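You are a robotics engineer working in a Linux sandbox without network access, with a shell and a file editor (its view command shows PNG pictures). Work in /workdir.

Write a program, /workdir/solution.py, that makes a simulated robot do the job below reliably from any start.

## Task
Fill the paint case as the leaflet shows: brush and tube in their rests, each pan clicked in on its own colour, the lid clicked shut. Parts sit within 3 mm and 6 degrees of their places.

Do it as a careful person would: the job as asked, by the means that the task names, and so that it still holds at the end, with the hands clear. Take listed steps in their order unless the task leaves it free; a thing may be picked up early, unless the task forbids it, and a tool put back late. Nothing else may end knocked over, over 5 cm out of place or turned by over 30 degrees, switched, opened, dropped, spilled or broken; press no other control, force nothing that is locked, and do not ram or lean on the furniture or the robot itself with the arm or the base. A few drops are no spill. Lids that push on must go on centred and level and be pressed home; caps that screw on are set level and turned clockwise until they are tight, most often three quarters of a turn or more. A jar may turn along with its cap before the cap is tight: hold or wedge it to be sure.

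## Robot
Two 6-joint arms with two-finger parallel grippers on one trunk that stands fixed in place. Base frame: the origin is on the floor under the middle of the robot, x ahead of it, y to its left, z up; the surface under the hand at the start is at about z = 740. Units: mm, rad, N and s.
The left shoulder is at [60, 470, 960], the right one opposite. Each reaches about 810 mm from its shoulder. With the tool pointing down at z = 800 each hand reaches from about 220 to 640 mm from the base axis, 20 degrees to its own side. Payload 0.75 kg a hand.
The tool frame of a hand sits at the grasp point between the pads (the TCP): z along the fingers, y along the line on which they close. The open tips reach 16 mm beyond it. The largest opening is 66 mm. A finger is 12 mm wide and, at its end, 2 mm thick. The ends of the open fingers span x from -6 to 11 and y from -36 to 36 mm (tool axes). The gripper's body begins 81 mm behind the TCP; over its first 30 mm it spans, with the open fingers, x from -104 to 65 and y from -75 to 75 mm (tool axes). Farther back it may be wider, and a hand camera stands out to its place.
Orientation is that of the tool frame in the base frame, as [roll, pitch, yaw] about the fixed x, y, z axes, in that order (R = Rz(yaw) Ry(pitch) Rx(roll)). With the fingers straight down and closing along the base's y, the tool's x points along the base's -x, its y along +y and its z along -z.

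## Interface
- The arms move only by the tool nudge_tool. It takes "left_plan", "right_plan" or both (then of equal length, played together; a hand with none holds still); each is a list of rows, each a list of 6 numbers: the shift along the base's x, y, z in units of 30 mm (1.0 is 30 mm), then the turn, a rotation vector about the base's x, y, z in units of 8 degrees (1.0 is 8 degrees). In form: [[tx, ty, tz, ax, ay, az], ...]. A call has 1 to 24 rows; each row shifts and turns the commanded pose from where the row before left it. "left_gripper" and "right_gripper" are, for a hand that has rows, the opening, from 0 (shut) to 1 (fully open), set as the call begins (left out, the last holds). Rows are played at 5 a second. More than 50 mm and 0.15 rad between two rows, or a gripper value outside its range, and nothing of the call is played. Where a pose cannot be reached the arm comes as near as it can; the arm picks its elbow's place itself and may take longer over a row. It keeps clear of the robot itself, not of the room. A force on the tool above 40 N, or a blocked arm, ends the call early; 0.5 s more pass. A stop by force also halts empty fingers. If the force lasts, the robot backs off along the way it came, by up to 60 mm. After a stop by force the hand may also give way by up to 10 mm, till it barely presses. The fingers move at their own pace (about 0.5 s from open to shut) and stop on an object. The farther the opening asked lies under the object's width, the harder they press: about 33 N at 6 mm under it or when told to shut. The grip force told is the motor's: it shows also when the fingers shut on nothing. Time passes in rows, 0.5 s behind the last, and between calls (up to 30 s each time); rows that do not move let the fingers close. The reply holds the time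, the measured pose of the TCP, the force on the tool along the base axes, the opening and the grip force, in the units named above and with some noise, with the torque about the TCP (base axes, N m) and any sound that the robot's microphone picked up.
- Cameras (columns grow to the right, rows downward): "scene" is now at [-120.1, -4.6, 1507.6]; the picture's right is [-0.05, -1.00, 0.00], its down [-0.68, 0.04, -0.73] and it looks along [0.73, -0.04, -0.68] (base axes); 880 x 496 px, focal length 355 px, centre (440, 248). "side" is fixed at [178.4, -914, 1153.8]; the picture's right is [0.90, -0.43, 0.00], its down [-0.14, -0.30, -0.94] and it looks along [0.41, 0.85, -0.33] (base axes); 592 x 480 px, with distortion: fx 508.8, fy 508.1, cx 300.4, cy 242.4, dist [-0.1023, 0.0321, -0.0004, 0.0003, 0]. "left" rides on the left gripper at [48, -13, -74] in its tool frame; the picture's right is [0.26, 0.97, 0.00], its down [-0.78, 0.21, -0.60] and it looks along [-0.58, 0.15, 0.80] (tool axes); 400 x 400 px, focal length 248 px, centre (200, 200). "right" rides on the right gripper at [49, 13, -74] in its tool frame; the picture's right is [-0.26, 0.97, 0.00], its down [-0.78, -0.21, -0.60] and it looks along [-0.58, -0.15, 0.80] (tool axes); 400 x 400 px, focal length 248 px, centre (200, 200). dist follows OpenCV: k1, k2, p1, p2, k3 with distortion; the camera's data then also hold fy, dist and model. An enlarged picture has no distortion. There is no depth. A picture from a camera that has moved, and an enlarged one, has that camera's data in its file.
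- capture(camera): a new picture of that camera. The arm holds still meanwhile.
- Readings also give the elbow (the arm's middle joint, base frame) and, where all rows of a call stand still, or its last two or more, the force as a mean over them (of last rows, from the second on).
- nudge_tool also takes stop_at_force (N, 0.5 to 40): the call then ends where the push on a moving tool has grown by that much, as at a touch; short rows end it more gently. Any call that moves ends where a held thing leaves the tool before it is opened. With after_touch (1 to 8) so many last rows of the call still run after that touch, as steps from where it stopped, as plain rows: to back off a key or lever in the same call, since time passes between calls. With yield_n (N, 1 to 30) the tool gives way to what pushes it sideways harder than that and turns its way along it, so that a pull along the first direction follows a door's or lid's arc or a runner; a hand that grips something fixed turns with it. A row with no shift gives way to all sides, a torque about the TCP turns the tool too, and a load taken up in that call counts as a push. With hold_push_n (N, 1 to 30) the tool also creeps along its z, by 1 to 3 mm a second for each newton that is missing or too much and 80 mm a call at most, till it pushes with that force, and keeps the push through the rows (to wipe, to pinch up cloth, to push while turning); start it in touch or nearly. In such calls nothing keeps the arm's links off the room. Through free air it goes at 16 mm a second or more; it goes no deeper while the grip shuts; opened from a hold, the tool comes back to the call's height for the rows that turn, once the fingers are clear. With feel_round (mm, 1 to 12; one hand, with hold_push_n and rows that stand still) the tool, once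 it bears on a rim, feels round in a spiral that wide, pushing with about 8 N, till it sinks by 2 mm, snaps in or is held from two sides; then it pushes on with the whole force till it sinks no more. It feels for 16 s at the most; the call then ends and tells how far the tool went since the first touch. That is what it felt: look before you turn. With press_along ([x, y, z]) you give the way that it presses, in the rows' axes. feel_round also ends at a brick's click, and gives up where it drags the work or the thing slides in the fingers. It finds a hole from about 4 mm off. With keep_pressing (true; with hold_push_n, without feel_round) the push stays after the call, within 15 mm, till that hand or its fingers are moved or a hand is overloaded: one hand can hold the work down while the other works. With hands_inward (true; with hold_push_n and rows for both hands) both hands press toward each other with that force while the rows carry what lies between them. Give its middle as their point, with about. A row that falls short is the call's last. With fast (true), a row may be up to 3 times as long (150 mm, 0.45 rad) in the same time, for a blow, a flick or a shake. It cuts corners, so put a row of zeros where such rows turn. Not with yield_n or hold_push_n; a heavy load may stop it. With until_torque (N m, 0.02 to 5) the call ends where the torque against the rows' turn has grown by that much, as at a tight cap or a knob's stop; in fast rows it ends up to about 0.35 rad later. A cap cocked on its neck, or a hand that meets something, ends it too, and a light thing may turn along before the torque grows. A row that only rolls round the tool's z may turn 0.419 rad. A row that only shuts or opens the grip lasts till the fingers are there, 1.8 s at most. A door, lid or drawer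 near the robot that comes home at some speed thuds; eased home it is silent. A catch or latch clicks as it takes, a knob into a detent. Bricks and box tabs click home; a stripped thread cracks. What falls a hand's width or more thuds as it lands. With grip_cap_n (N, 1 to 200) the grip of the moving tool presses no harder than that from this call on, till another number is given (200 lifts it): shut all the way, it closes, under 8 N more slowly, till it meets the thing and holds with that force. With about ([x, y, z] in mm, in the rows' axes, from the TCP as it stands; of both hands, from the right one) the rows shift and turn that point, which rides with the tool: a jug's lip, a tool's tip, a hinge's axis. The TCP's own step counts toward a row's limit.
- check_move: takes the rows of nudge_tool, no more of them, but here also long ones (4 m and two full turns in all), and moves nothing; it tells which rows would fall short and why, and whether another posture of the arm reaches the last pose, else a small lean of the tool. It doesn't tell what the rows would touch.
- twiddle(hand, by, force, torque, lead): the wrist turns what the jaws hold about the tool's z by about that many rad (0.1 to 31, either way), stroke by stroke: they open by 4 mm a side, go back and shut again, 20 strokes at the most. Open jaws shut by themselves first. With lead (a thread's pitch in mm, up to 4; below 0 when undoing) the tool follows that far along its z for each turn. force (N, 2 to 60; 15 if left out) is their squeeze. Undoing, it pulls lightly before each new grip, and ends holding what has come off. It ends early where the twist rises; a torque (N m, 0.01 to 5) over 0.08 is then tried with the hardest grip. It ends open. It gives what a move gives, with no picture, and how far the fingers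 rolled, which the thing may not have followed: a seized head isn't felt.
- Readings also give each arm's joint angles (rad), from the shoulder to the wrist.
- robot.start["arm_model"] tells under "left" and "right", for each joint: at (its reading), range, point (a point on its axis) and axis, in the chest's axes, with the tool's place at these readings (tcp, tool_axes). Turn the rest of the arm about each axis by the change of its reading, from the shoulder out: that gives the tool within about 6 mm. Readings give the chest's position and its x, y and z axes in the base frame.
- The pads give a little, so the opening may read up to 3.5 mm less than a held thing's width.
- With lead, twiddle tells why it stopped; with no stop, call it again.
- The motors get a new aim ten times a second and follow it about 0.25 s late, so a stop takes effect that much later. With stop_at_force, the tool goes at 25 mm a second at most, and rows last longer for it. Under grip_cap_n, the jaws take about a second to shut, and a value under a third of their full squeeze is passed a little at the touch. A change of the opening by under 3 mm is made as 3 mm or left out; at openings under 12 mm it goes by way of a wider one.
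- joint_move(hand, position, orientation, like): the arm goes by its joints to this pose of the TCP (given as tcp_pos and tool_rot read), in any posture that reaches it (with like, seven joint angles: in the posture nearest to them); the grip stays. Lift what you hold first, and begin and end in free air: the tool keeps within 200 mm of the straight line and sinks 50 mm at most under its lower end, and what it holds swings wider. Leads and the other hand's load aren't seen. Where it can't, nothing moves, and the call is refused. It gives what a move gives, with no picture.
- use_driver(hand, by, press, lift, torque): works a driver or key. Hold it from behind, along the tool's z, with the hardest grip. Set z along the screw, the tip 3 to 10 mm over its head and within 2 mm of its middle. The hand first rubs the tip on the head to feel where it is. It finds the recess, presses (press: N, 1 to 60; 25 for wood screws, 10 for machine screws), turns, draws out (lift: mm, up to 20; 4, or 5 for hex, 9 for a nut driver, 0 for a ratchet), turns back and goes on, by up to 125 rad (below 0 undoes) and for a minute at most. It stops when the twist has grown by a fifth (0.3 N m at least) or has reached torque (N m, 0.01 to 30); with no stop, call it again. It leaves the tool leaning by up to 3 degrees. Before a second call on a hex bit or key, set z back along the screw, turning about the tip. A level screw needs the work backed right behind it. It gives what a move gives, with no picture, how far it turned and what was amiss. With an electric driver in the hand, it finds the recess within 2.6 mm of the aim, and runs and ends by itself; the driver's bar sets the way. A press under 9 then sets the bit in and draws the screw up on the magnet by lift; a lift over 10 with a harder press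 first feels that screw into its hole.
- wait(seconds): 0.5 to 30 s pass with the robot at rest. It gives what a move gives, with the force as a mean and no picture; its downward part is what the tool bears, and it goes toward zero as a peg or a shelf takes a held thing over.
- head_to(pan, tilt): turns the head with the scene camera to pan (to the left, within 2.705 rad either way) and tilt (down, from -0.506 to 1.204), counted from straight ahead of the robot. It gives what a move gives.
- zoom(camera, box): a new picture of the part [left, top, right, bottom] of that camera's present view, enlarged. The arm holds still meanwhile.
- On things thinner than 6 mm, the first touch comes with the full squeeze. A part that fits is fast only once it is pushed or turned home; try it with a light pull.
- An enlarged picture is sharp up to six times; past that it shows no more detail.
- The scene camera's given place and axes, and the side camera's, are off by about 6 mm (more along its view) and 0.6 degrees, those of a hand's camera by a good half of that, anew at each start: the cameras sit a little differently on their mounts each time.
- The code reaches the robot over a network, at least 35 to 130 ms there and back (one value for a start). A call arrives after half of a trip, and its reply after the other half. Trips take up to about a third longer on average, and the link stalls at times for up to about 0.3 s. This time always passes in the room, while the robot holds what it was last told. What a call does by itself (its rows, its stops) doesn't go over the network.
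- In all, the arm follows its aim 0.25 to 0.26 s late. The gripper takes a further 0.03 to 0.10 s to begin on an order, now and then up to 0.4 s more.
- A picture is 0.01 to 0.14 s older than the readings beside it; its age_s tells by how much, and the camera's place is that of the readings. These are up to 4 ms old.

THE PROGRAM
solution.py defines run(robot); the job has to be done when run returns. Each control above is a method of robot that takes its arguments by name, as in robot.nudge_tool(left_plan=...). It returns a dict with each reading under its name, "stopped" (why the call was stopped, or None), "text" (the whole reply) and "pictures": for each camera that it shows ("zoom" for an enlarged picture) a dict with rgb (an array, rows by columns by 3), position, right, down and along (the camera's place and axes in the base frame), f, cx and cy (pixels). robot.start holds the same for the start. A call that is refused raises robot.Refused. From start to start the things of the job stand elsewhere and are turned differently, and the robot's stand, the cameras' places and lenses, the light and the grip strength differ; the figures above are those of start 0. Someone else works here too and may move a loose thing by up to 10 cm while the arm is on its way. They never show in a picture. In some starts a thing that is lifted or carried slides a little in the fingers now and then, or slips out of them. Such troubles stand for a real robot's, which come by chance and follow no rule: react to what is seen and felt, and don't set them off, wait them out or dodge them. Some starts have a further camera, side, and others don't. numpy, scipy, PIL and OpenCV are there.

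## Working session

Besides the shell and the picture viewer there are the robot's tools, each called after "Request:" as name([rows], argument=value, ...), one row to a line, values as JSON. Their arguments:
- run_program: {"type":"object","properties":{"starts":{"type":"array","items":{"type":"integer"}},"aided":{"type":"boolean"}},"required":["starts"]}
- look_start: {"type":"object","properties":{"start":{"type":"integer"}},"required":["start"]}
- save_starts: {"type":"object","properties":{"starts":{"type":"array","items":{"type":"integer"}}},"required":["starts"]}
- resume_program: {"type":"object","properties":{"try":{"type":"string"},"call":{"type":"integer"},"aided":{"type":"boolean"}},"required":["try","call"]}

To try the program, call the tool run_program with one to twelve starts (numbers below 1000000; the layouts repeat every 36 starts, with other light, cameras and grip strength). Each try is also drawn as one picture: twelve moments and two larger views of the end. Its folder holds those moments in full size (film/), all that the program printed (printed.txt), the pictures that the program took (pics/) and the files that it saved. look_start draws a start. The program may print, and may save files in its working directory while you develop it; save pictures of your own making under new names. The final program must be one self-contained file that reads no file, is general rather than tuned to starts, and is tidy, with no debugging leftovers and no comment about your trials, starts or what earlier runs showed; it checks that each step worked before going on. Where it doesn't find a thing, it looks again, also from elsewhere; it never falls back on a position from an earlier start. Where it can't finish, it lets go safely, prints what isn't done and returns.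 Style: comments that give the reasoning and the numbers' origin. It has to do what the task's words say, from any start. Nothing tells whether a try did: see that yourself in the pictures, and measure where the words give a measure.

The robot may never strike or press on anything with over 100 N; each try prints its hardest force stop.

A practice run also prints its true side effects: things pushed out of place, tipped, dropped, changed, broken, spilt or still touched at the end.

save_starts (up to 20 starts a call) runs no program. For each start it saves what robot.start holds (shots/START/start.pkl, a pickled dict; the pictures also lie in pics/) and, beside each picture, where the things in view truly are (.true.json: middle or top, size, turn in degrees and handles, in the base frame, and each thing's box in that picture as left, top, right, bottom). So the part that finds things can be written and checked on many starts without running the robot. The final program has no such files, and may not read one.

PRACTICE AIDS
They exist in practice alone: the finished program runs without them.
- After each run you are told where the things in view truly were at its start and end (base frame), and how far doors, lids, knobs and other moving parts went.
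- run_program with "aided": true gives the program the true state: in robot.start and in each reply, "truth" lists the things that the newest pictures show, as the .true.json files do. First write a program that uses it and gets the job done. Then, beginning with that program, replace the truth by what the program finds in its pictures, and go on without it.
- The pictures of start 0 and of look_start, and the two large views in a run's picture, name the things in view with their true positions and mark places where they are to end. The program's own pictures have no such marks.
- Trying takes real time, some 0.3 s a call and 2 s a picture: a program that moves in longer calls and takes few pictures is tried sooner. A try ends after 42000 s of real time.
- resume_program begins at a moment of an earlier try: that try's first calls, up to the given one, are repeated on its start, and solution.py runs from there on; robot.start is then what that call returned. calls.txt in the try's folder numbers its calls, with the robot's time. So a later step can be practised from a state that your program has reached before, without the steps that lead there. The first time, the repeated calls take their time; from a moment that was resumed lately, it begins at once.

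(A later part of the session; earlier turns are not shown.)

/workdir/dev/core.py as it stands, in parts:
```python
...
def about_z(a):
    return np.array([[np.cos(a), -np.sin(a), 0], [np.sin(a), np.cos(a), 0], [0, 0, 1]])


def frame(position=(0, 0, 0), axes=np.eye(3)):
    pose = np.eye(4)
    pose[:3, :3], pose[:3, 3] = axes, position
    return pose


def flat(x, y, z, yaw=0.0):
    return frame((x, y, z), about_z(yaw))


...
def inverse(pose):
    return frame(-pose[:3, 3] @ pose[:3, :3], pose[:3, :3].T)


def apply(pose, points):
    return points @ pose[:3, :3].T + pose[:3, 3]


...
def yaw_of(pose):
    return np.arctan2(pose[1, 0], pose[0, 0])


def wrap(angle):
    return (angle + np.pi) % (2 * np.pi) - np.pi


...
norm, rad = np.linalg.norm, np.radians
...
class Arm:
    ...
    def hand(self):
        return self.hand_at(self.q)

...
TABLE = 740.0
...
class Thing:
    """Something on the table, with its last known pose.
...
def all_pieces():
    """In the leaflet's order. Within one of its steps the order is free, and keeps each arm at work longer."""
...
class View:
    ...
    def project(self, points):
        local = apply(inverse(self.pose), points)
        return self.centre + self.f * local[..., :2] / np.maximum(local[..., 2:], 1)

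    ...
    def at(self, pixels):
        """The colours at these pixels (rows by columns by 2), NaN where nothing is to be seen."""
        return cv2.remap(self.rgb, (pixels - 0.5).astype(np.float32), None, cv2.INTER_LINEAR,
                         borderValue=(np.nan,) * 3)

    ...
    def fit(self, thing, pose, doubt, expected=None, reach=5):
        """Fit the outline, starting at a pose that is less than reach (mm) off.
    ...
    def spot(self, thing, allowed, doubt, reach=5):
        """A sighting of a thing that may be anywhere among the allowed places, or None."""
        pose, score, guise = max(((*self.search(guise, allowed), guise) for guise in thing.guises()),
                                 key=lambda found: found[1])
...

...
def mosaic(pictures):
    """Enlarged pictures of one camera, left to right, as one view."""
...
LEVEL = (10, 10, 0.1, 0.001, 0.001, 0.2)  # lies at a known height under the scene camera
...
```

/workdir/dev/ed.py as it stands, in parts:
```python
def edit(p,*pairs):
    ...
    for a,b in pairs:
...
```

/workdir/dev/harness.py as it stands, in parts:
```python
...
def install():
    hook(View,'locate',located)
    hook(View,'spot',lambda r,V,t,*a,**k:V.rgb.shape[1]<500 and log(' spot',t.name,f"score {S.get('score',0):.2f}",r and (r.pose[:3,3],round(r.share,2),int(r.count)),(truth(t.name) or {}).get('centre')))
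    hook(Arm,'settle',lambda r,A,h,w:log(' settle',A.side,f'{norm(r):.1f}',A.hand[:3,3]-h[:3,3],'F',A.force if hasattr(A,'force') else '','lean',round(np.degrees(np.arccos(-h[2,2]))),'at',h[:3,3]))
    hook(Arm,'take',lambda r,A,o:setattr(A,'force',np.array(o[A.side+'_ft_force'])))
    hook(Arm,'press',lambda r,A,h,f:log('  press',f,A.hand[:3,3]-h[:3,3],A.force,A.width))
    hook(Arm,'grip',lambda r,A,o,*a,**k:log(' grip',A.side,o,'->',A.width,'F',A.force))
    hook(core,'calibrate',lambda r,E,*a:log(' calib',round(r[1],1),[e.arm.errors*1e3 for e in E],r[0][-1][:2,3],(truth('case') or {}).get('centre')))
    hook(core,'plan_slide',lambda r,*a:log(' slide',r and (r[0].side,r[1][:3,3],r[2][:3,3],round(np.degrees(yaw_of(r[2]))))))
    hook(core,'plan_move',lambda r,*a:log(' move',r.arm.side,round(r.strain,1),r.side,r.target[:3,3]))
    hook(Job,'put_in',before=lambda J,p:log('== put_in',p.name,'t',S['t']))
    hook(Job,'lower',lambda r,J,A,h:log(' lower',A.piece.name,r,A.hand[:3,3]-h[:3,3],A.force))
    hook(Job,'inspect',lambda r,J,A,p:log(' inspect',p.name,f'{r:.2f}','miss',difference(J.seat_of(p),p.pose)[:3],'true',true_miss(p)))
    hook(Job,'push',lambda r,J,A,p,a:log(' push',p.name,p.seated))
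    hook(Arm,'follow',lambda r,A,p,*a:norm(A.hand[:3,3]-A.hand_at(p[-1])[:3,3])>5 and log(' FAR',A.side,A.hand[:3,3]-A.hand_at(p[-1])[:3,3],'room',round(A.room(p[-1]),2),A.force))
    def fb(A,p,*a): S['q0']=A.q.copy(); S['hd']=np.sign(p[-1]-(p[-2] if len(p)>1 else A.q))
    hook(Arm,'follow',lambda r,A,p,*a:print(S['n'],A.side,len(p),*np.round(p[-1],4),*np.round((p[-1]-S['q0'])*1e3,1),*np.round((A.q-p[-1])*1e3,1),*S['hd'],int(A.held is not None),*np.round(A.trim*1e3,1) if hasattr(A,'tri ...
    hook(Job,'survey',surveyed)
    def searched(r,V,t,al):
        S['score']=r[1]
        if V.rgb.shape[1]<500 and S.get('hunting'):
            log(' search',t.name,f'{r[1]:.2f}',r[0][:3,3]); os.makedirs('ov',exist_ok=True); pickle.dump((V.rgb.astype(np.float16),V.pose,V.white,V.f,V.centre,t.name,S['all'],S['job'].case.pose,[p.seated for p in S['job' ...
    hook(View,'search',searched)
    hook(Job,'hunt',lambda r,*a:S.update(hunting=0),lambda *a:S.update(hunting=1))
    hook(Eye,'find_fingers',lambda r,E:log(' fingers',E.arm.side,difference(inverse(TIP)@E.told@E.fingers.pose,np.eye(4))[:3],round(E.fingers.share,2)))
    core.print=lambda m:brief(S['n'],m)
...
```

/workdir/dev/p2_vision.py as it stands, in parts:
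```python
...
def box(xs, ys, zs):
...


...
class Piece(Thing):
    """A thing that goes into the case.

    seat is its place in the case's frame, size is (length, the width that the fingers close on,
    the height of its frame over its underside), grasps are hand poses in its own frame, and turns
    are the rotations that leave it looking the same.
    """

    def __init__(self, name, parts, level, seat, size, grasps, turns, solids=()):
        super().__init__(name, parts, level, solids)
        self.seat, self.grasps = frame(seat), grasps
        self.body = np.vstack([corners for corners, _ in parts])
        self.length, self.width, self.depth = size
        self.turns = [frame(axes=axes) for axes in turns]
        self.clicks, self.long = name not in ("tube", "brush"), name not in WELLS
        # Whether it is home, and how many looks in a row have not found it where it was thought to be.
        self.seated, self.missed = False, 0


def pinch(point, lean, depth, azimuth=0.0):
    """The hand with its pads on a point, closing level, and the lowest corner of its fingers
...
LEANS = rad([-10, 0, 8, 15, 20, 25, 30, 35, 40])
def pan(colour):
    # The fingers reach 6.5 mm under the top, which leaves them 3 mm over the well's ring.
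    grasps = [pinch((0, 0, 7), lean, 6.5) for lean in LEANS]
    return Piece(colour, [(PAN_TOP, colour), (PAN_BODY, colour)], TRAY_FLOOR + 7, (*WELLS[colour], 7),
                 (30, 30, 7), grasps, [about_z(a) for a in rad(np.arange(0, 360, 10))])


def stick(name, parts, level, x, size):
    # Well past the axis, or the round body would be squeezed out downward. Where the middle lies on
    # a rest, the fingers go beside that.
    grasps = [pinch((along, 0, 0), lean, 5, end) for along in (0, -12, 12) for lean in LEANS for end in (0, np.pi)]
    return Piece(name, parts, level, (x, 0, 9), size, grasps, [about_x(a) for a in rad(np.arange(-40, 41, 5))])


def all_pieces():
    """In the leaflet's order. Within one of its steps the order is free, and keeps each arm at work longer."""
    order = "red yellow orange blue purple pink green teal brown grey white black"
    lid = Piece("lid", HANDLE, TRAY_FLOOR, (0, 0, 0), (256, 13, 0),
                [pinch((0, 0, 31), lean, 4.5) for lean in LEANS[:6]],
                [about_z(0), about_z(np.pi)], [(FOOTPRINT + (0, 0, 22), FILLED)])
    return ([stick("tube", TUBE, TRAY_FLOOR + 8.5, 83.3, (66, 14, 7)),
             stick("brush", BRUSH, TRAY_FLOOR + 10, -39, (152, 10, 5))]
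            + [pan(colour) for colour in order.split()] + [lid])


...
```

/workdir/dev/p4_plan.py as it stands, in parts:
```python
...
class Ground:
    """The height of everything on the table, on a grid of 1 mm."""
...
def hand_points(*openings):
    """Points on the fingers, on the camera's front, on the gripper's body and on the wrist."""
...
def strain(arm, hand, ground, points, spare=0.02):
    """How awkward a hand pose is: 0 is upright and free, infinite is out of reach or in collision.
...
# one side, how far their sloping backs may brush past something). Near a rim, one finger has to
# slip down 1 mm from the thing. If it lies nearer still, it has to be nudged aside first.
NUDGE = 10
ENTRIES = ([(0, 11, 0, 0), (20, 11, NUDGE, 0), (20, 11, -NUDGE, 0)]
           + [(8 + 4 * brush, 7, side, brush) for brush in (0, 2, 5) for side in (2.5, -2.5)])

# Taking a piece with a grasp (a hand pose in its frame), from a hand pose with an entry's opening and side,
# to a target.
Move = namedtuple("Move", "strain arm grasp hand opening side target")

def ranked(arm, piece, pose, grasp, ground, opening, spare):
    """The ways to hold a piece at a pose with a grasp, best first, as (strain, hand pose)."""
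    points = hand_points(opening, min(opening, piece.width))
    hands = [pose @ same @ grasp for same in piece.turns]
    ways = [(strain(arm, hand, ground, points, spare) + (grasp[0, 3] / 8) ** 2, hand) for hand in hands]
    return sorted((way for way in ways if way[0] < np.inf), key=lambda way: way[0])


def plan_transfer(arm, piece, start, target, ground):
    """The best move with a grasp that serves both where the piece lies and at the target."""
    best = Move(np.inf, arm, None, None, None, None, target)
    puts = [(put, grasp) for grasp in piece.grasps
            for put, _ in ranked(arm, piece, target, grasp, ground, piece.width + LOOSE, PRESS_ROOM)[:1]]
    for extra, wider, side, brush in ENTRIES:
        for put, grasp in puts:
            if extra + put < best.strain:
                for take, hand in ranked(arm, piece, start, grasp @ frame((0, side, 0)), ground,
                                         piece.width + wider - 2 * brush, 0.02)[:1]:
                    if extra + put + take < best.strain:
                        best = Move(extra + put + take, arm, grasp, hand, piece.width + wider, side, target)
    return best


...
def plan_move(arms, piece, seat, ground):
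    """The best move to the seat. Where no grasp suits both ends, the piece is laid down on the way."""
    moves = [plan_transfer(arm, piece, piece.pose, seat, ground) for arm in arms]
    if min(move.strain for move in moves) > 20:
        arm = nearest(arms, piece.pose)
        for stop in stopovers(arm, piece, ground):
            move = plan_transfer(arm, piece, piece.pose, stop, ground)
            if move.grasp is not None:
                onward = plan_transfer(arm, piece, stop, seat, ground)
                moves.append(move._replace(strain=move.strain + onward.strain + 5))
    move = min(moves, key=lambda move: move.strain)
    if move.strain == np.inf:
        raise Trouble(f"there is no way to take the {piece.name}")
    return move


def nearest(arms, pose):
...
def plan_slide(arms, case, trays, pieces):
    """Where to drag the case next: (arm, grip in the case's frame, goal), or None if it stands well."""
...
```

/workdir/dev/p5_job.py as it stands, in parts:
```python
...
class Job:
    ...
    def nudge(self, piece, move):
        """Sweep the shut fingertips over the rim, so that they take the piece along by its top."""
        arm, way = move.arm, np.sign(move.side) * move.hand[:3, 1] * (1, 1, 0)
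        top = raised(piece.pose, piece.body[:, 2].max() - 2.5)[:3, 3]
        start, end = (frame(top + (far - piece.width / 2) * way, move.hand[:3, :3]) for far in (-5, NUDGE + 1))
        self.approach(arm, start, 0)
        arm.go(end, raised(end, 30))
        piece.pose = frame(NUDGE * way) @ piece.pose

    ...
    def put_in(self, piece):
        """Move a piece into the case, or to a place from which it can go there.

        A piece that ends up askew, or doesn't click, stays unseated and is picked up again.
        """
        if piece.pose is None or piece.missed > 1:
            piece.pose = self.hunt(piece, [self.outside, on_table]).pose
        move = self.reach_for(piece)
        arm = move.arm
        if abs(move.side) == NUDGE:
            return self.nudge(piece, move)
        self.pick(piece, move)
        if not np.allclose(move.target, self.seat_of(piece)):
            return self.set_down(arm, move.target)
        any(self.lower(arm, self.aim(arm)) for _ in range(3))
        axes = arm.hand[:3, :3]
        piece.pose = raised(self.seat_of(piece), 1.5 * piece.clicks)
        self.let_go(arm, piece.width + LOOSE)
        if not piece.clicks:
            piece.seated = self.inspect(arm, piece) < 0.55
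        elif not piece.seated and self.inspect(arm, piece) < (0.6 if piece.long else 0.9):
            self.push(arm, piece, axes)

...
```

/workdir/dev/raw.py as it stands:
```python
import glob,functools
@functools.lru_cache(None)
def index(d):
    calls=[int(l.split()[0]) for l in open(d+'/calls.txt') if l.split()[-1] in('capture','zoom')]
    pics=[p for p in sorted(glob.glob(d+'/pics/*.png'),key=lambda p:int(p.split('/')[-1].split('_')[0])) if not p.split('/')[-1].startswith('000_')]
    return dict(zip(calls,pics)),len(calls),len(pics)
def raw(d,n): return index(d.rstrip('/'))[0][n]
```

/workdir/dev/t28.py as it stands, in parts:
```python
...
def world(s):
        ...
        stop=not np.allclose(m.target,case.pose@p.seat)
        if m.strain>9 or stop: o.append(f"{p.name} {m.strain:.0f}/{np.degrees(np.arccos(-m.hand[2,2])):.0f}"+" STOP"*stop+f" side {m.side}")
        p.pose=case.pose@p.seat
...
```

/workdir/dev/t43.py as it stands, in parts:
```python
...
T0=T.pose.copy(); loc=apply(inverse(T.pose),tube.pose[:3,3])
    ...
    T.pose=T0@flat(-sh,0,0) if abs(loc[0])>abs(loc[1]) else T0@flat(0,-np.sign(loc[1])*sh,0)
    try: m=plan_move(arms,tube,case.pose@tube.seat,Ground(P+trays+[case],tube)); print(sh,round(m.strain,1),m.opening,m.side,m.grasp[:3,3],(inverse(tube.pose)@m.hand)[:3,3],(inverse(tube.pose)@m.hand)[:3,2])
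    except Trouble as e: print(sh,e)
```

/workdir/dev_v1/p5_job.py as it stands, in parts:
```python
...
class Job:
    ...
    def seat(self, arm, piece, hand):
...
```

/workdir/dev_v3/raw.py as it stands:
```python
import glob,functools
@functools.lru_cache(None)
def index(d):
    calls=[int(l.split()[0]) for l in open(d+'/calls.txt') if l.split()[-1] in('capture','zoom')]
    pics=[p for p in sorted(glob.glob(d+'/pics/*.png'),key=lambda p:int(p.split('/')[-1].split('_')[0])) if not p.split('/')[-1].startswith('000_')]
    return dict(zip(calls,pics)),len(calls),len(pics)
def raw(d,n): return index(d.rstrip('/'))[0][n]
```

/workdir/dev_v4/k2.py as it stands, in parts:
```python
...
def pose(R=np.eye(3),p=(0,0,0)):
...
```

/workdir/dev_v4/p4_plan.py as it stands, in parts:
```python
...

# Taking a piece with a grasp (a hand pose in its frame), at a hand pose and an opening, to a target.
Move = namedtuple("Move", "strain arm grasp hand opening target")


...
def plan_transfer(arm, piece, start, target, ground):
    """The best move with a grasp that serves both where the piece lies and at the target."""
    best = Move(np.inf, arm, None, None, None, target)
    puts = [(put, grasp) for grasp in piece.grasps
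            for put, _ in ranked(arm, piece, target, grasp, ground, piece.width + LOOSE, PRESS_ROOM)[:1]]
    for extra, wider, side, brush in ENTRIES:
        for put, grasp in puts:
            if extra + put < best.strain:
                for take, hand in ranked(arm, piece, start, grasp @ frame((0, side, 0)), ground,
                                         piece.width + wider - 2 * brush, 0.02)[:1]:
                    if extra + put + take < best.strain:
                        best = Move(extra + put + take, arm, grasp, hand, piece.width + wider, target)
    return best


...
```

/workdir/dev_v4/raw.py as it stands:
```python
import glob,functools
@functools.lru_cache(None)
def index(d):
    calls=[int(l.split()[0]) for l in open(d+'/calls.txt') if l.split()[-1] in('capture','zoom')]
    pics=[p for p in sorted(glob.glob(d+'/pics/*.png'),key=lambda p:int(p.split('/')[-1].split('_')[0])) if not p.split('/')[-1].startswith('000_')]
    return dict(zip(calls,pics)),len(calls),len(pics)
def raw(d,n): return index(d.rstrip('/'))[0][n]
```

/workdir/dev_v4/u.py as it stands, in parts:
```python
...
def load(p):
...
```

```bash
cd /workdir/dev; python - <<'E'
from ed import edit
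edit('p2_vision.py',
('''    the height of its frame over its underside), grasps are hand poses in its own frame, and turns
    are the rotations that leave it looking the same.
''','''    the height of its frame over its underside), grasps are (strain, hand pose in its own frame), and
    turns are the rotations that leave it looking the same.
'''),
('grasps = [pinch((0, 0, 7), lean, 6.5) for lean in LEANS]','grasps = [(0, pinch((0, 0, 7), lean, 6.5)) for lean in LEANS]'),
('''    # Well past the axis, or the round body would be squeezed out downward. Where the middle lies on
    # a rest, the fingers go beside that.
    grasps = [pinch((along, 0, 0), lean, 5, end) for along in (0, -12, 12) for lean in LEANS for end in (0, np.pi)]
''','''    # Best well past the axis, or the round body would be squeezed out downward. Fingers that lean across
    # it can't go so deep. Where the middle lies on a rest, they go beside that.
    grasps = [(extra, pinch((along, 0, 0), lean, depth, end)) for lean in LEANS for end in (0, np.pi)
              for extra, along, depth in ((0, 0, 5), (6, 0, 2.5), (3, -12, 5), (3, 12, 5))]
'''),
('[pinch((0, 0, 31), lean, 4.5) for lean in LEANS[:6]]','[(0, pinch((0, 0, 31), lean, 4.5)) for lean in LEANS[:6]]'))
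edit('p4_plan.py',
('''# slip down 1 mm from the thing. If it lies nearer still, it has to be nudged aside first.
NUDGE = 10
ENTRIES = ([(0, 11, 0, 0), (20, 11, NUDGE, 0), (20, 11, -NUDGE, 0)]
           + [(8 + 4 * brush, 7, side, brush) for brush in (0, 2, 5) for side in (2.5, -2.5)])
''','''# slip down 1 mm from the thing.
ENTRIES = [(0, 11, 0, 0)] + [(8 + 4 * brush, 7, side, brush) for brush in (0, 2, 5) for side in (2.5, -2.5)]
# How far a thing is swept aside where a finger has no room beside it.
NUDGE = 10
'''),
('''# Taking a piece with a grasp (a hand pose in its frame), from a hand pose with an entry's opening and side,
# to a target.
Move = namedtuple("Move", "strain arm grasp hand opening side target")''',
'''# Taking a piece with a grasp (a hand pose in its frame), at a hand pose and an opening, to a target.
# nudge is the level direction in which it has to be swept first, if any.
Move = namedtuple("Move", "strain arm grasp hand opening target nudge", defaults=[None] * 5)'''),
('''    points = hand_points(opening, min(opening, piece.width))
    hands = [pose @ same @ grasp for same in piece.turns]
    ways = [(strain(arm, hand, ground, points, spare) + (grasp[0, 3] / 8) ** 2, hand) for hand in hands]
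''','''    # Nothing but the piece may come between the fingers.
    between = box((-4.8, 0, 4.8), np.linspace(-opening / 2, opening / 2, 9), (0,))
    points = np.vstack([hand_points(opening, min(opening, piece.width)), between])
    hands = [pose @ same @ grasp for same in piece.turns]
    ways = [(strain(arm, hand, ground, points, spare), hand) for hand in hands]
'''),
('''    best = Move(np.inf, arm, None, None, None, None, target)
    puts = [(put, grasp) for grasp in piece.grasps
''','''    best = Move(np.inf, arm)
    puts = [(extra + put, grasp) for extra, grasp in piece.grasps
'''),
('piece.width + wider, side, target)','piece.width + wider, target)'),
('''    """The best move to the seat. Where no grasp suits both ends, the piece is laid down on the way."""
    moves = [plan_transfer(arm, piece, piece.pose, seat, ground) for arm in arms]
    if min(move.strain for move in moves) > 20:
        arm = nearest(arms, piece.pose)
''','''    """The best move to the seat.

    Where the piece is hemmed in, it is nudged aside first. Where no grasp suits both ends, it is laid
    down on the way.
    """
    moves = [plan_transfer(arm, piece, piece.pose, seat, ground) for arm in arms]
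    if min(move.strain for move in moves) > 20:
        arm = nearest(arms, piece.pose)
        for angle in rad((90, 270) if piece.long else range(0, 360, 45)):
            way = about_z(yaw_of(piece.pose) + angle)[:, 0]
            move = plan_transfer(arm, piece, frame(NUDGE * way) @ piece.pose, seat, ground)
            moves.append(move._replace(strain=move.strain + 18, nudge=way))
'''))
edit('p5_job.py',
('''        arm, way = move.arm, np.sign(move.side) * move.hand[:3, 1] * (1, 1, 0)
''','''        arm, way = move.arm, move.nudge
'''),
('for far in (-5, NUDGE + 1))','for far in (-6, NUDGE + 1))'),
('if abs(move.side) == NUDGE:','if move.nudge is not None:'))
edit('harness.py',("r.side,r.target[:3,3])","r.opening,r.nudge,r.target[:3,3])"))
edit('t43.py',('m.opening,m.side,','m.opening,m.nudge,'))
edit('t28.py',('f" side {m.side}"','f" open {m.opening} nudge {m.nudge}"'))
E
sh build.sh; python t43.py; cat > t47.py <<'E'
from t28 import *
# planner under pose errors: tube and brush only
rng=np.random.default_rng(1)
for s in map(int,sys.argv[1:]):
    arms,P,case,trays=world(s); P=[p for p in P if p.pose is not None]
    for k in range(4):
        r=plan_slide(arms,case,trays,P)
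        if r is None: break
        case.pose=r[2]
    T=trays[0]; T0=T.pose.copy(); out=[]
    for p in P[:2]:
        p0=p.pose.copy(); o=[]
        for k in range(4):
            sh=frame((rng.normal()*4+3,rng.normal()*4,0)); T.pose=frame((*rng.normal(size=2)*2.5,0))@sh@T0; p.pose=sh@p0; p.pose[2,3]=max(744+p.depth,p0[2,3]-rng.uniform(0,2))
            try:
                m=plan_move(arms[:1],p,case.pose@p.seat,Ground(P+trays+[case],p)); o.append(f"{m.strain:.0f}/{np.degrees(np.arccos(-m.hand[2,2])):.0f}"+'N'*(m.nudge is not None)+'S'*(not np.allclose(m.target,case.pose@p.seat)))
            except Trouble: o.append('NONE')
        p.pose=case.pose@p.seat; out.append(p.name+' '+' '.join(o))
    print(s,*out,flush=True)
E
(timeout 560 python t47.py $(seq 0 2 35) > /tmp/a.txt &  timeout 560 python t47.py $(seq 1 2 35) > /tmp/b.txt; wait); cat /tmp/a.txt /tmp/b.txt | sort -n
```

```text
[  87.  -125.5    7. ] -1.0
-2 24.6 25 [0. 1. 0.] [ 0.7 -0.  -4.2] [ 0.7 10.  -4.2] [ 0.2 -0.  -1. ]
0 29.4 25 [0. 1. 0.] [ 1.   0.  -3.8] [ 1.  10.  -3.8] [ 0.3  0.  -1. ]
1 29.4 25 [0. 1. 0.] [ 1.   0.  -3.8] [ 1.  10.  -3.8] [ 0.3  0.  -1. ]
2 32.5 21 [0. 1. 0.] [ 0.7 -0.  -4.2] [ 0.7 12.5 -4.2] [ 0.2 -0.  -1. ]
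3 32.5 21 [0. 1. 0.] [ 0.7 -0.  -4.2] [ 0.7 12.5 -4.2] [ 0.2 -0.  -1. ]
4 37.4 21 [0. 1. 0.] [ 1.   0.  -3.8] [ 1.  12.5 -3.8] [ 0.3  0.  -1. ]
5 37.4 21 [0. 1. 0.] [ 1.   0.  -3.8] [ 1.  12.5 -3.8] [ 0.3  0.  -1. ]
6 43.0 21 [0. 1. 0.] [ 0.3  0.  -1.3] [ 0.3 12.4 -1.5] [ 0.3 -0.1 -1. ]
0 tube 7/20 7/20 7/20 7/20 brush 15/21 13/21 12/21 10/21
1 tube 5/8 5/8 5/8 5/8 brush 13/15 11/15 10/15 9/20
2 tube 11/25 11/25 11/25 11/25 brush 8/21 9/18 7/21 9/18
3 tube 4/8 4/8 4/8 4/8 brush 9/10 9/10 9/10 9/10
4 tube 13/8 23/8N 23/8N 23/8N brush 8/10 5/10 7/5 6/5
5 tube 43/25N 11/18 10/18 14/17 brush 5/11 3/11 5/9 3/9
6 tube NONE 18/28 20/25 37/25N brush 4/16 4/13 3/16 8/13
7 tube 5/8 5/8 5/8 5/8 brush 2/0 2/5 1/5 4/10
8 tube 19/8 18/8 14/15 18/8 brush 1/9 2/8 2/9 3/9
9 tube 19/13 17/5 14/15 19/9 brush 1/9 2/8 2/9 3/9
10 tube 14/29 8/18 13/17 23/29 brush 5/9 3/9 5/11 3/9
11 tube 9/5 9/5 10/11 9/5 brush 6/16 4/13 8/13 4/13
12 tube 5/15 5/15 5/15 5/15 brush 3/13 2/9 7/16 2/9
13 tube 14/21 15/22 13/22 14/21 brush 7/15 7/15 10/15 5/10
14 tube 7/0 7/0 7/0 7/0 brush 6/9 4/11 5/11 4/11
15 tube 10/14 5/18 16/17 9/14 brush 7/5 4/5 5/5 4/5
16 tube 37/15N 31/10N 33/20N 36/15N brush 3/5 6/5 3/5 2/9
17 tube 5/10 5/10 5/10 5/10 brush 4/5 7/5 4/5 2/9
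18 tube 13/25 18/25 11/25 36/21N brush 3/9 5/16 5/9 6/9
19 tube 7/15 7/15 7/15 7/15 brush 2/5 3/9 3/15 5/15
20 tube 19/20S 19/20S 19/20S 19/20S brush 4/13 4/21 8/21 4/16
21 tube 9/21 18/25 18/18 33/27S brush 4/11 4/9 7/11 4/5
22 tube 38/28N 15/25 20/38 22/25 brush 7/16 3/16 7/16 3/16
23 tube 36/22N 14/25 20/32 22/21 brush 8/10 6/10 8/10 6/10
24 tube 11/15 21/31 13/10 4/9 brush 2/0 2/0 2/0 1/5
25 tube 8/18 34/40S 17/13 6/18 brush 7/9 8/13 5/9 2/9
26 tube 15/5 17/5 13/5 14/5 brush 4/16 4/13 4/13 3/16
27 tube 6/8 6/8 6/8 6/8 brush 4/16 4/13 4/13 3/16
28 tube 24/33 25/32 51/36N 29/31 brush 12/18 10/20 9/20 9/20
29 tube 7/16 11/13 43/35N 12/16 brush 2/0 2/5 1/5 1/5
30 tube 16/9 24/15N 19/13 24/15N brush 2/5 5/5 5/5 4/5
31 tube 6/15 6/15 6/15 6/15 brush 5/18 9/18 8/13 8/22
32 tube 4/0 4/0 4/0 4/0 brush 2/5 3/0 5/5 2/5
33 tube 32/42 33/42 36/41 33/42 brush 15/26 16/22 23/31 17/27
34 tube 4/11 7/16 39/41S 6/13 brush 2/0 2/0 2/0 3/0
35 tube 4/0 4/0 4/0 4/0 brush 8/10 6/13 6/13 8/10
```

```bash
cd /workdir/dev; cat > t48.py <<'E'
from core import *
from raw import raw,index
import glob,json,sys
np.set_printoptions(precision=1,suppress=True,linewidth=160)
def pic(f):
    d=json.load(open(f[:-4]+'.json')); d['rgb']=cv2.imread(f)[...,::-1].copy(); return d
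def scene_of(d):
    z=[p for p in index(d)[0].values() if 'zoom' in p][:2]; V=mosaic([pic(p) for p in z])
    spots=np.stack(np.mgrid[240:700:10,-450:450:10,TABLE:TABLE+1],-1)[:,:,0]; V.white=np.nanmedian(V.at(V.project(spots)),axis=(0,1)); return V
if __name__=='__main__':
  A=[];B=[]
  for d in sorted(glob.glob('/workdir/runs/02[56]_*')):
    V=scene_of(d); P=all_pieces(); b=V.spot(P[1],on_table,LEVEL).pose; T=[t for t in V.trays() if t.pose[1,3]>0][0]
    true=b@flat(0,0,-10,np.pi/2)@flat(-105,-47.5,0)
    shell=Thing('tray',[(box((-144,144),(-140,140),(-3,10)),'tray')]); f=V.fit(shell,T.pose,LEVEL,reach=10)
    e=lambda p:np.r_[apply(inverse(p),b[:3,3])[:2]-(105,47.5),np.degrees(wrap(yaw_of(p)-yaw_of(true)))]
    A.append(e(T.pose));B.append(e(f.pose)); print(d[-8:],A[-1],B[-1],round(f.share,2))
  print(np.mean(A,0),np.std(A,0),np.mean(B,0),np.std(B,0))
E
python t48.py
```

```text
_start11 [0.3 0.9 0.3] [ 2.7  1.2 -0. ] 0.82
_start12 [ 1.2  1.2 -0.3] [ 2.2  0.3 -0.3] 0.77
_start15 [-1.2 -0.  -0.8] [ 1.8  0.2 -0.6] 0.63
_start37 [-0.9 -0.6  0. ] [2.7 0.  0. ] 0.67
_start38 [-2.  -1.4 -0.8] [ 2.6  1.  -0.8] 0.57
_start41 [-2.2 -0.7 -0.4] [-2.7 -2.1 -0.3] 0.48
_start43 [ 1.   1.1 -1.1] [-2.6  0.1 -1.1] 0.59
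_start45 [ 1.9  0.2 -0.4] [ 3.2 -0.4 -0. ] 0.74
_start49 [-2.2  1.1 -0.7] [ 3.2  1.3 -0.4] 0.48
_start52 [ 0.9  1.1 -0.9] [ 1.8 -0.7 -0.6] 0.91
_start38 [-2.  -1.4 -0.8] [ 2.6  1.1 -0.8] 0.57
_start41 [-1.1 -0.3 -0.7] [-1.9 -1.6 -0.6] 0.42
_start52 [ 1.6  1.9 -1.1] [ 2.4  0.5 -1. ] 0.88
_start53 [ 2.   1.6 -0.3] [ 5.2  1.5 -0.2] 0.81
_start54 [ 0.2  0.5 -0.5] [ 1.9  0.8 -0.5] 0.84
_start55 [ 1.2  1.  -0.6] [ 2.9  0.7 -0.7] 0.89
_start56 [-1.6 -1.6 -0.9] [ 0.7  0.8 -1.2] 0.52
_start64 [-1.8  0.3 -1.3] [ 2.2 -1.8 -1.1] 0.57
_start66 [ 1.9  1.1 -0.5] [ 3.1  0.3 -0.4] 0.85
_start69 [ 0.  -1.1 -0.2] [ 2.1  0.5 -0.6] 0.92
[-0.1  0.2 -0.6] [1.5 1.1 0.4] [ 1.8  0.2 -0.6] [2.  1.  0.4]
```

```bash
cd /workdir/dev; python - <<'E'
import cv2,numpy as np
ims=[cv2.imread(f) for f in ['../runs/026_start64/ov/059_tube_LYING.jpg','../runs/026_start64/ov/062_tube_ENDWISE.jpg']]
import glob
f=sorted(glob.glob('../runs/026_start69/ov/*_tube_LYING.jpg'))[0]; ims.append(cv2.imread(f))
cv2.imwrite('/workdir/pics/a.png',np.hstack([i[50:550,150:650] for i in ims]))
E
sed -n '/put_in tube/,/put_in red/p' ../runs/026_start69/log.txt | cut -c1-170 | head -24
```

```text
64 == put_in tube t 130.6
64  move left 33.9 -2.5 [332.9 102.3 755. ]
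69  locate tube LYING share 0.74 n 63 moved [ 1.1 -3.7 -0.4] [ 0.   0.  -0.1] at [695.7 140.1 752.1] 4.0 true ([701.0, 147.0, 751.0], 4.0, 0)
69  move left 36.6 -10 [332.9 102.3 755. ]
72  locate tube ENDWISE share 0.61 n 66 moved [0.5 1.1 0.5] [ 0.   0.1 -0.4] at [696.1 141.2 752.6] 3.6 true ([701.0, 147.0, 751.0], 4.0, 0)
72  move left 34.4 -10 [332.9 102.3 755. ]
75  settle left 1.2 [-1.1 -0.4  0.4] F [-3.8  1.5 -0.4] lean 45 at [687.  158.4 768.3]
78  settle left 0.5 [ 0.   0.2 -0.4] F [ 4.2 -1.4 -1.7] lean 45 at [695.5 151.  756.9]
79 == put_in tube t 172.7
79  move left 35.6 -10 [332.9 102.3 755. ]
82  locate tube LYING share 0.74 n 63 moved [-0.4 -1.1 -0.4] [-0.   0.   1.1] at [696.3 131.9 752.1] 4.7 true ([702.0, 139.0, 751.0], 5.0, 0)
82  move left 37.5 -10 [332.9 102.3 755. ]
85  locate tube ENDWISE share 0.66 n 71 moved [0.7 0.2 0.9] [-0.   0.1 -0.4] at [697.  132.2 753.1] 4.3 true ([702.0, 139.0, 751.0], 5.0, 0)
85  move left 33.7 -10 [332.9 102.3 755. ]
86  settle left 1.4 [-1.4  0.1  0.1] F [-3.4  0.9  0. ] lean 48 at [687.7 149.7 768.1]
90  settle left 1.4 [ 0.6 -0.3  1.2] F [ 1.9 -0.3 -0.4] lean 48 at [696.3 141.4 757.4]
91 == put_in tube t 210.6
91  move left 38.4 -2.5 [332.9 102.3 755. ]
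94  locate tube LYING share 0.71 n 61 moved [ 1.1  2.5 -0.7] [ 0.   0.  -4.7] at [698.5 127.2 752.4] -0.4 true ([704.0, 134.0, 751.0], 0.0, 0)
94  move left 37.9 0 [290. 220. 747.]
97  locate tube ENDWISE share 0.60 n 55 moved [0.7 2.1 1.4] [-0.   0.  -0.1] at [699.2 129.3 753.8] -0.5 true ([704.0, 134.0, 751.0], 0.0, 0)
97  locate tube FALLEN share 0.60 n 55 moved [2.2 2.1 0.7] [-0.8 -0.4 -0.1] at [700.7 129.2 753. ] -0.5 true ([704.0, 134.0, 751.0], 0.0, 0)
97  move left 30.3 -2.5 [332.9 102.3 755. ]
101  settle left 1.1 [-1.  -0.  -0.6] F [-3.7  3.2 -0.8] lean 44 at [690.6 130.5 764.5]
```

View /workdir/pics/a.png

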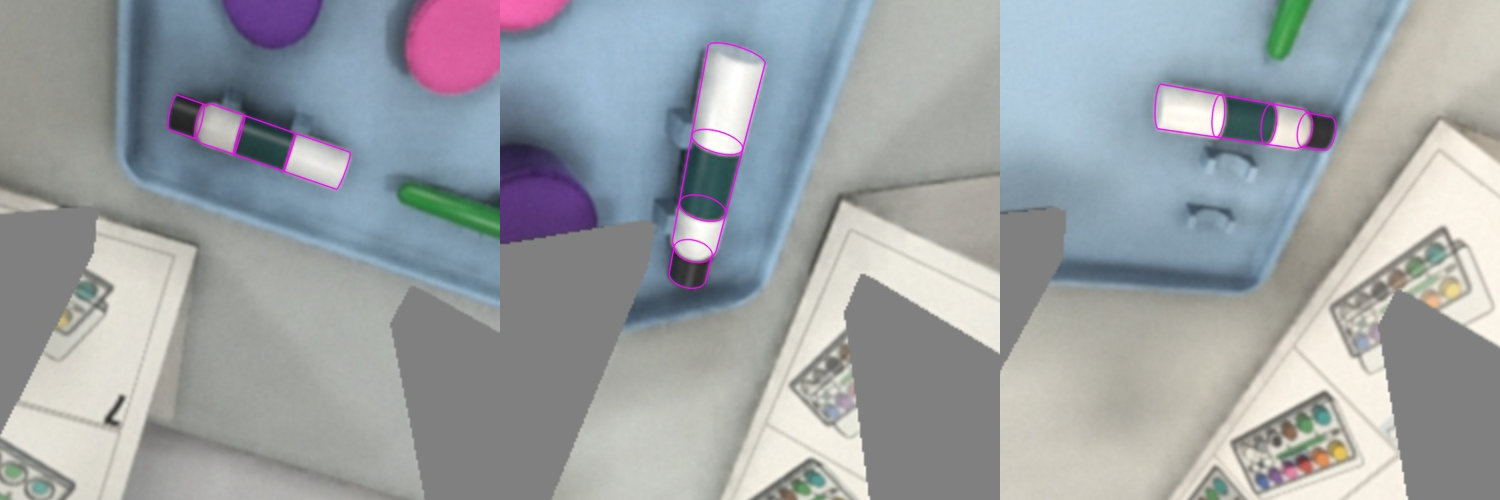

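```bash
cd /workdir/dev; wc -l p*.py; cat p4_plan.py
```

```text
  286 p1_arm.py
  386 p2_vision.py
   89 p3_eye.py
  192 p4_plan.py
  446 p5_job.py
   59 pnp.py
 1458 total


# ---------------------------------------------------------------- planning

class Ground:
    """The height of everything on the table, on a grid of 1 mm."""

    CORNER, SIZE = np.array([100, -700]), np.array([750, 1400])
    RADII = (1, 2, 3, 4, 6)

    def __init__(self, things, taken=None):
        """`taken` is the thing to be gripped, whose own parts are no obstacle."""
        # The robot's plate with a margin, and the space that the leaflet leans into.
        solids = [(box((100, 195), (-700, 700), (850,)), FILLED), (box((775, 850), (-230, 230), (1000,)), FILLED)]
        for thing in things:
            parts = [] if thing is taken else [(corners, FILLED) for corners, _ in thing.parts]
            if thing.pose is not None:
                solids += [(apply(thing.pose, corners), wall) for corners, wall in [*thing.solids, *parts]]
        self.heights = np.full(self.SIZE, TABLE, np.float32)
        for corners, wall in sorted(solids, key=lambda solid: solid[0][:, 2].max()):
            hull = cv2.convexHull(np.column_stack(self.cells(corners)[::-1]))
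            cv2.drawContours(self.heights, [hull], 0, corners[:, 2].max(), wall)
        self.grown = [cv2.dilate(self.heights, cv2.getStructuringElement(cv2.MORPH_ELLIPSE, (2 * r + 1,) * 2))
                      for r in self.RADII]
        self.free = cv2.distanceTransform((self.heights == TABLE).astype(np.uint8), cv2.DIST_L2, 5)

    def cells(self, points):
        cells = np.clip(np.rint(points[..., :2] - self.CORNER), 0, self.SIZE - 1).astype(np.int32)
        return cells[..., 0], cells[..., 1]

    def clearance(self, points):
        """About how far the nearest of these points is from anything, downward or sideways."""
        cells, z = self.cells(points), points[:, 2]
        beside = [max(r, (z - grown[cells]).min()) for r, grown in zip(self.RADII, self.grown)]
        return min((z - self.heights[cells]).min(), *beside)

    def highest(self, start, goal, width):
        """The top of the things in a lane between two poses. None of them stands over 50 mm high."""
        lane = np.zeros(self.SIZE, np.uint8)
        cv2.line(lane, *(np.ravel(self.cells(pose[:3, 3]))[::-1].tolist() for pose in (start, goal)), 1, width)
        return self.heights[(lane > 0) & (self.heights < TABLE + 100)].max()


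def hand_points(*openings):
    """Points on the fingers, on the camera's front, on the gripper's body and on the wrist."""
    fingers = np.vstack([finger(opening, side, (0, 2, 4, 7, 10, 14, 19, 25, 35, 50, 70))
                         for opening in openings for side in (1, -1)])
    return np.vstack([*np.linspace(fingers, fingers[np.arange(len(fingers)) ^ 2], 4, endpoint=False)[:3],
                      box((61,), (-25, 0, 25), (-80,)), box(np.linspace(-107, 61, 9), np.linspace(-75, 75, 9), (-98,)),
                      box((-45, 45), (-45, 45), (-150, -217))])


def strain(arm, hand, ground, points, spare=0.02):
    """How awkward a hand pose is: 0 is upright and free, infinite is out of reach or in collision.

    spare is the room (rad) that the joints need beyond the pose.
    """
    q = arm.joints_for(hand)
    room = arm.room(q) - spare
    if not room > 0:
        return np.inf
    gap = ground.clearance(apply(hand, points))
    if gap < 0.3:
        return np.inf
    lean = np.arccos(np.clip(-hand[2, 2], -1, 1))
    # The straighter the elbow, the more it magnifies the scatter of the commands: twice at 0.5 rad.
    straight = max(0, 0.9 - (q[2] - arm.crank))
    return ((max(0, 0.1 - room) / 0.06) ** 2 + max(0, 4 - gap) ** 2 + (lean / 0.4) ** 2
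            + (straight / 0.35) ** 2 + 0.5 * q[3] ** 2 + 0.15 * q[5] ** 2)


# Pressing with 30 N takes a command 0.06 rad beyond the shoulder's pose.
PRESS_ROOM = 0.07
# How much wider than a thing the fingers open to let it go.
LOOSE = 7
# Ways for the fingers to come down round a thing, as (strain, how much wider they are, how far to
# one side, how far their sloping backs may brush past something). Near a rim, one finger has to
# slip down 1 mm from the thing.
ENTRIES = [(0, 11, 0, 0)] + [(8 + 4 * brush, 7, side, brush) for brush in (0, 2, 5) for side in (2.5, -2.5)]
# How far a thing is swept aside where a finger has no room beside it.
NUDGE = 10

# Taking a piece with a grasp (a hand pose in its frame), at a hand pose and an opening, to a target.
# nudge is the level direction in which it has to be swept first, if any.
Move = namedtuple("Move", "strain arm grasp hand opening target nudge", defaults=[None] * 5)


def ranked(arm, piece, pose, grasp, ground, opening, spare):
    """The ways to hold a piece at a pose with a grasp, best first, as (strain, hand pose)."""
    # Nothing but the piece may come between the fingers.
    between = box((-4.8, 0, 4.8), np.linspace(-opening / 2, opening / 2, 9), (0,))
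    points = np.vstack([hand_points(opening, min(opening, piece.width)), between])
    hands = [pose @ same @ grasp for same in piece.turns]
    ways = [(strain(arm, hand, ground, points, spare), hand) for hand in hands]
    return sorted((way for way in ways if way[0] < np.inf), key=lambda way: way[0])


def plan_transfer(arm, piece, start, target, ground):
    """The best move with a grasp that serves both where the piece lies and at the target."""
    best = Move(np.inf, arm)
    puts = [(extra + put, grasp) for extra, grasp in piece.grasps
            for put, _ in ranked(arm, piece, target, grasp, ground, piece.width + LOOSE, PRESS_ROOM)[:1]]
    for extra, wider, side, brush in ENTRIES:
        for put, grasp in puts:
            if extra + put < best.strain:
                for take, hand in ranked(arm, piece, start, grasp @ frame((0, side, 0)), ground,
                                         piece.width + wider - 2 * brush, 0.02)[:1]:
                    if extra + put + take < best.strain:
                        best = Move(extra + put + take, arm, grasp, hand, piece.width + wider, target)
    return best


def stopovers(arm, piece, ground):
    """Poses of the piece at the freest place on the bare table in front of an arm."""
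    spots = box(range(290, 400, 10), np.sign(arm.shoulder[1]) * np.arange(150, 400, 10), (TABLE + piece.depth,))
    free = np.minimum(ground.free[ground.cells(spots)], piece.length / 2 + 35)
    return [flat(*spots[free.argmax()], yaw) for yaw in rad(np.arange(0, 360, 30)) if free.max() > piece.length / 2]


def plan_move(arms, piece, seat, ground):
    """The best move to the seat.

    Where the piece is hemmed in, it is nudged aside first. Where no grasp suits both ends, it is laid
    down on the way.
    """
    moves = [plan_transfer(arm, piece, piece.pose, seat, ground) for arm in arms]
    if min(move.strain for move in moves) > 20:
        arm = nearest(arms, piece.pose)
        for angle in rad((90, 270) if piece.long else range(0, 360, 45)):
            way = about_z(yaw_of(piece.pose) + angle)[:, 0]
            move = plan_transfer(arm, piece, frame(NUDGE * way) @ piece.pose, seat, ground)
            moves.append(move._replace(strain=move.strain + 18, nudge=way))
        for stop in stopovers(arm, piece, ground):
            move = plan_transfer(arm, piece, piece.pose, stop, ground)
            if move.grasp is not None:
                onward = plan_transfer(arm, piece, stop, seat, ground)
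                moves.append(move._replace(strain=move.strain + onward.strain + 5))
    move = min(moves, key=lambda move: move.strain)
    if move.strain == np.inf:
        raise Trouble(f"there is no way to take the {piece.name}")
    return move


def nearest(arms, pose):
    return min(arms, key=lambda arm: norm(arm.shoulder - pose[:3, 3]))


def awkwardness(places, loads):
    """How badly each of these poses of the case suits the loads, which are (arm, piece).

    Upright fingers reach 600 mm from the shoulder; pans may go in leaning, the others hardly.
    Nearer than x = 300 the leaning wrist comes close to the robot's plate.
    """
    total = np.zeros(len(places))
    for arm, piece in loads:
        spots = (places @ piece.seat)[:, :2, 3]
        beyond = norm(spots - arm.shoulder[:2], axis=1) - 600
        total += np.maximum(0, beyond / 40 if piece.name in WELLS else (beyond + 45) / 25) ** 2
        total += np.maximum(0, (300 - spots[:, 0]) / 15) ** 2
    return total


def plan_slide(arms, case, trays, pieces):
    """Where to drag the case next: (arm, grip in the case's frame, goal), or None if it stands well."""
    loose = [piece for piece in pieces if piece.pose is not None and not piece.seated]
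    loads = [(nearest(arms, piece.pose), piece) for piece in loose]
    x, y, a = np.mgrid[280:600:12, -150:151:12, -90:91:10].reshape(3, -1)
    here = np.r_[case.pose[:2, 3], yaw_of(case.pose)]
    steps = np.c_[x, y, here[2] + rad(a)] - here
    effort = norm(steps * (1, 1, 100), axis=1) / 300
    gains = awkwardness(case.pose[None], loads) - effort - awkwardness(flats(x, y, 0, here[2] + rad(a)), loads)
    # The edge of the case keeps 14 mm from everything, or what it has now.
    corners = FOOTPRINT[[0, 1, 3, 2, 0]]
    edge = np.vstack([np.linspace(p, q, 20) for p, q in zip(corners, corners[1:])])
    floor, ground = Ground(trays + loose), Ground(trays + pieces + [case])
    needed = np.clip(floor.free[floor.cells(apply(case.pose, edge))].min() - 1, 1, 14)
    points = hand_points(14)
    grips = [(arm, pinch((plate, 0, 6), lean, 4, side), abs(plate) / 50 + (plate != 44.5))
             for arm in arms for plate in PLATES for lean in LEANS for side in (np.pi / 2, -np.pi / 2)]
    grips = [(strain(arm, case.pose @ grip, ground, points) + extra, arm, grip) for arm, grip, extra in grips]
    grips = sorted((grip for grip in grips if grip[0] < np.inf), key=lambda grip: grip[0])[:12]
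    for index in np.argsort(-gains)[:(gains > 1.5).sum()]:
        x, y, yaw = (here + np.linspace(0, 1, 25)[:, None] * steps[index]).T
        way = flats(x, y, case.pose[2, 3], yaw)
        if floor.free[floor.cells((way[:, :3, :3] @ edge.T + way[:, :3, 3:]).transpose(0, 2, 1))].min() < needed:
            continue
        for _, arm, grip in grips:
            if all(strain(arm, pose @ grip, floor, points) < 12 for pose in way[::-4]):
                path = np.array([arm.joints_for(pose @ grip) for pose in way])
                if abs(np.diff(path, axis=0)).max() < 0.5:
                    return arm, grip, way[-1]
    return None
```

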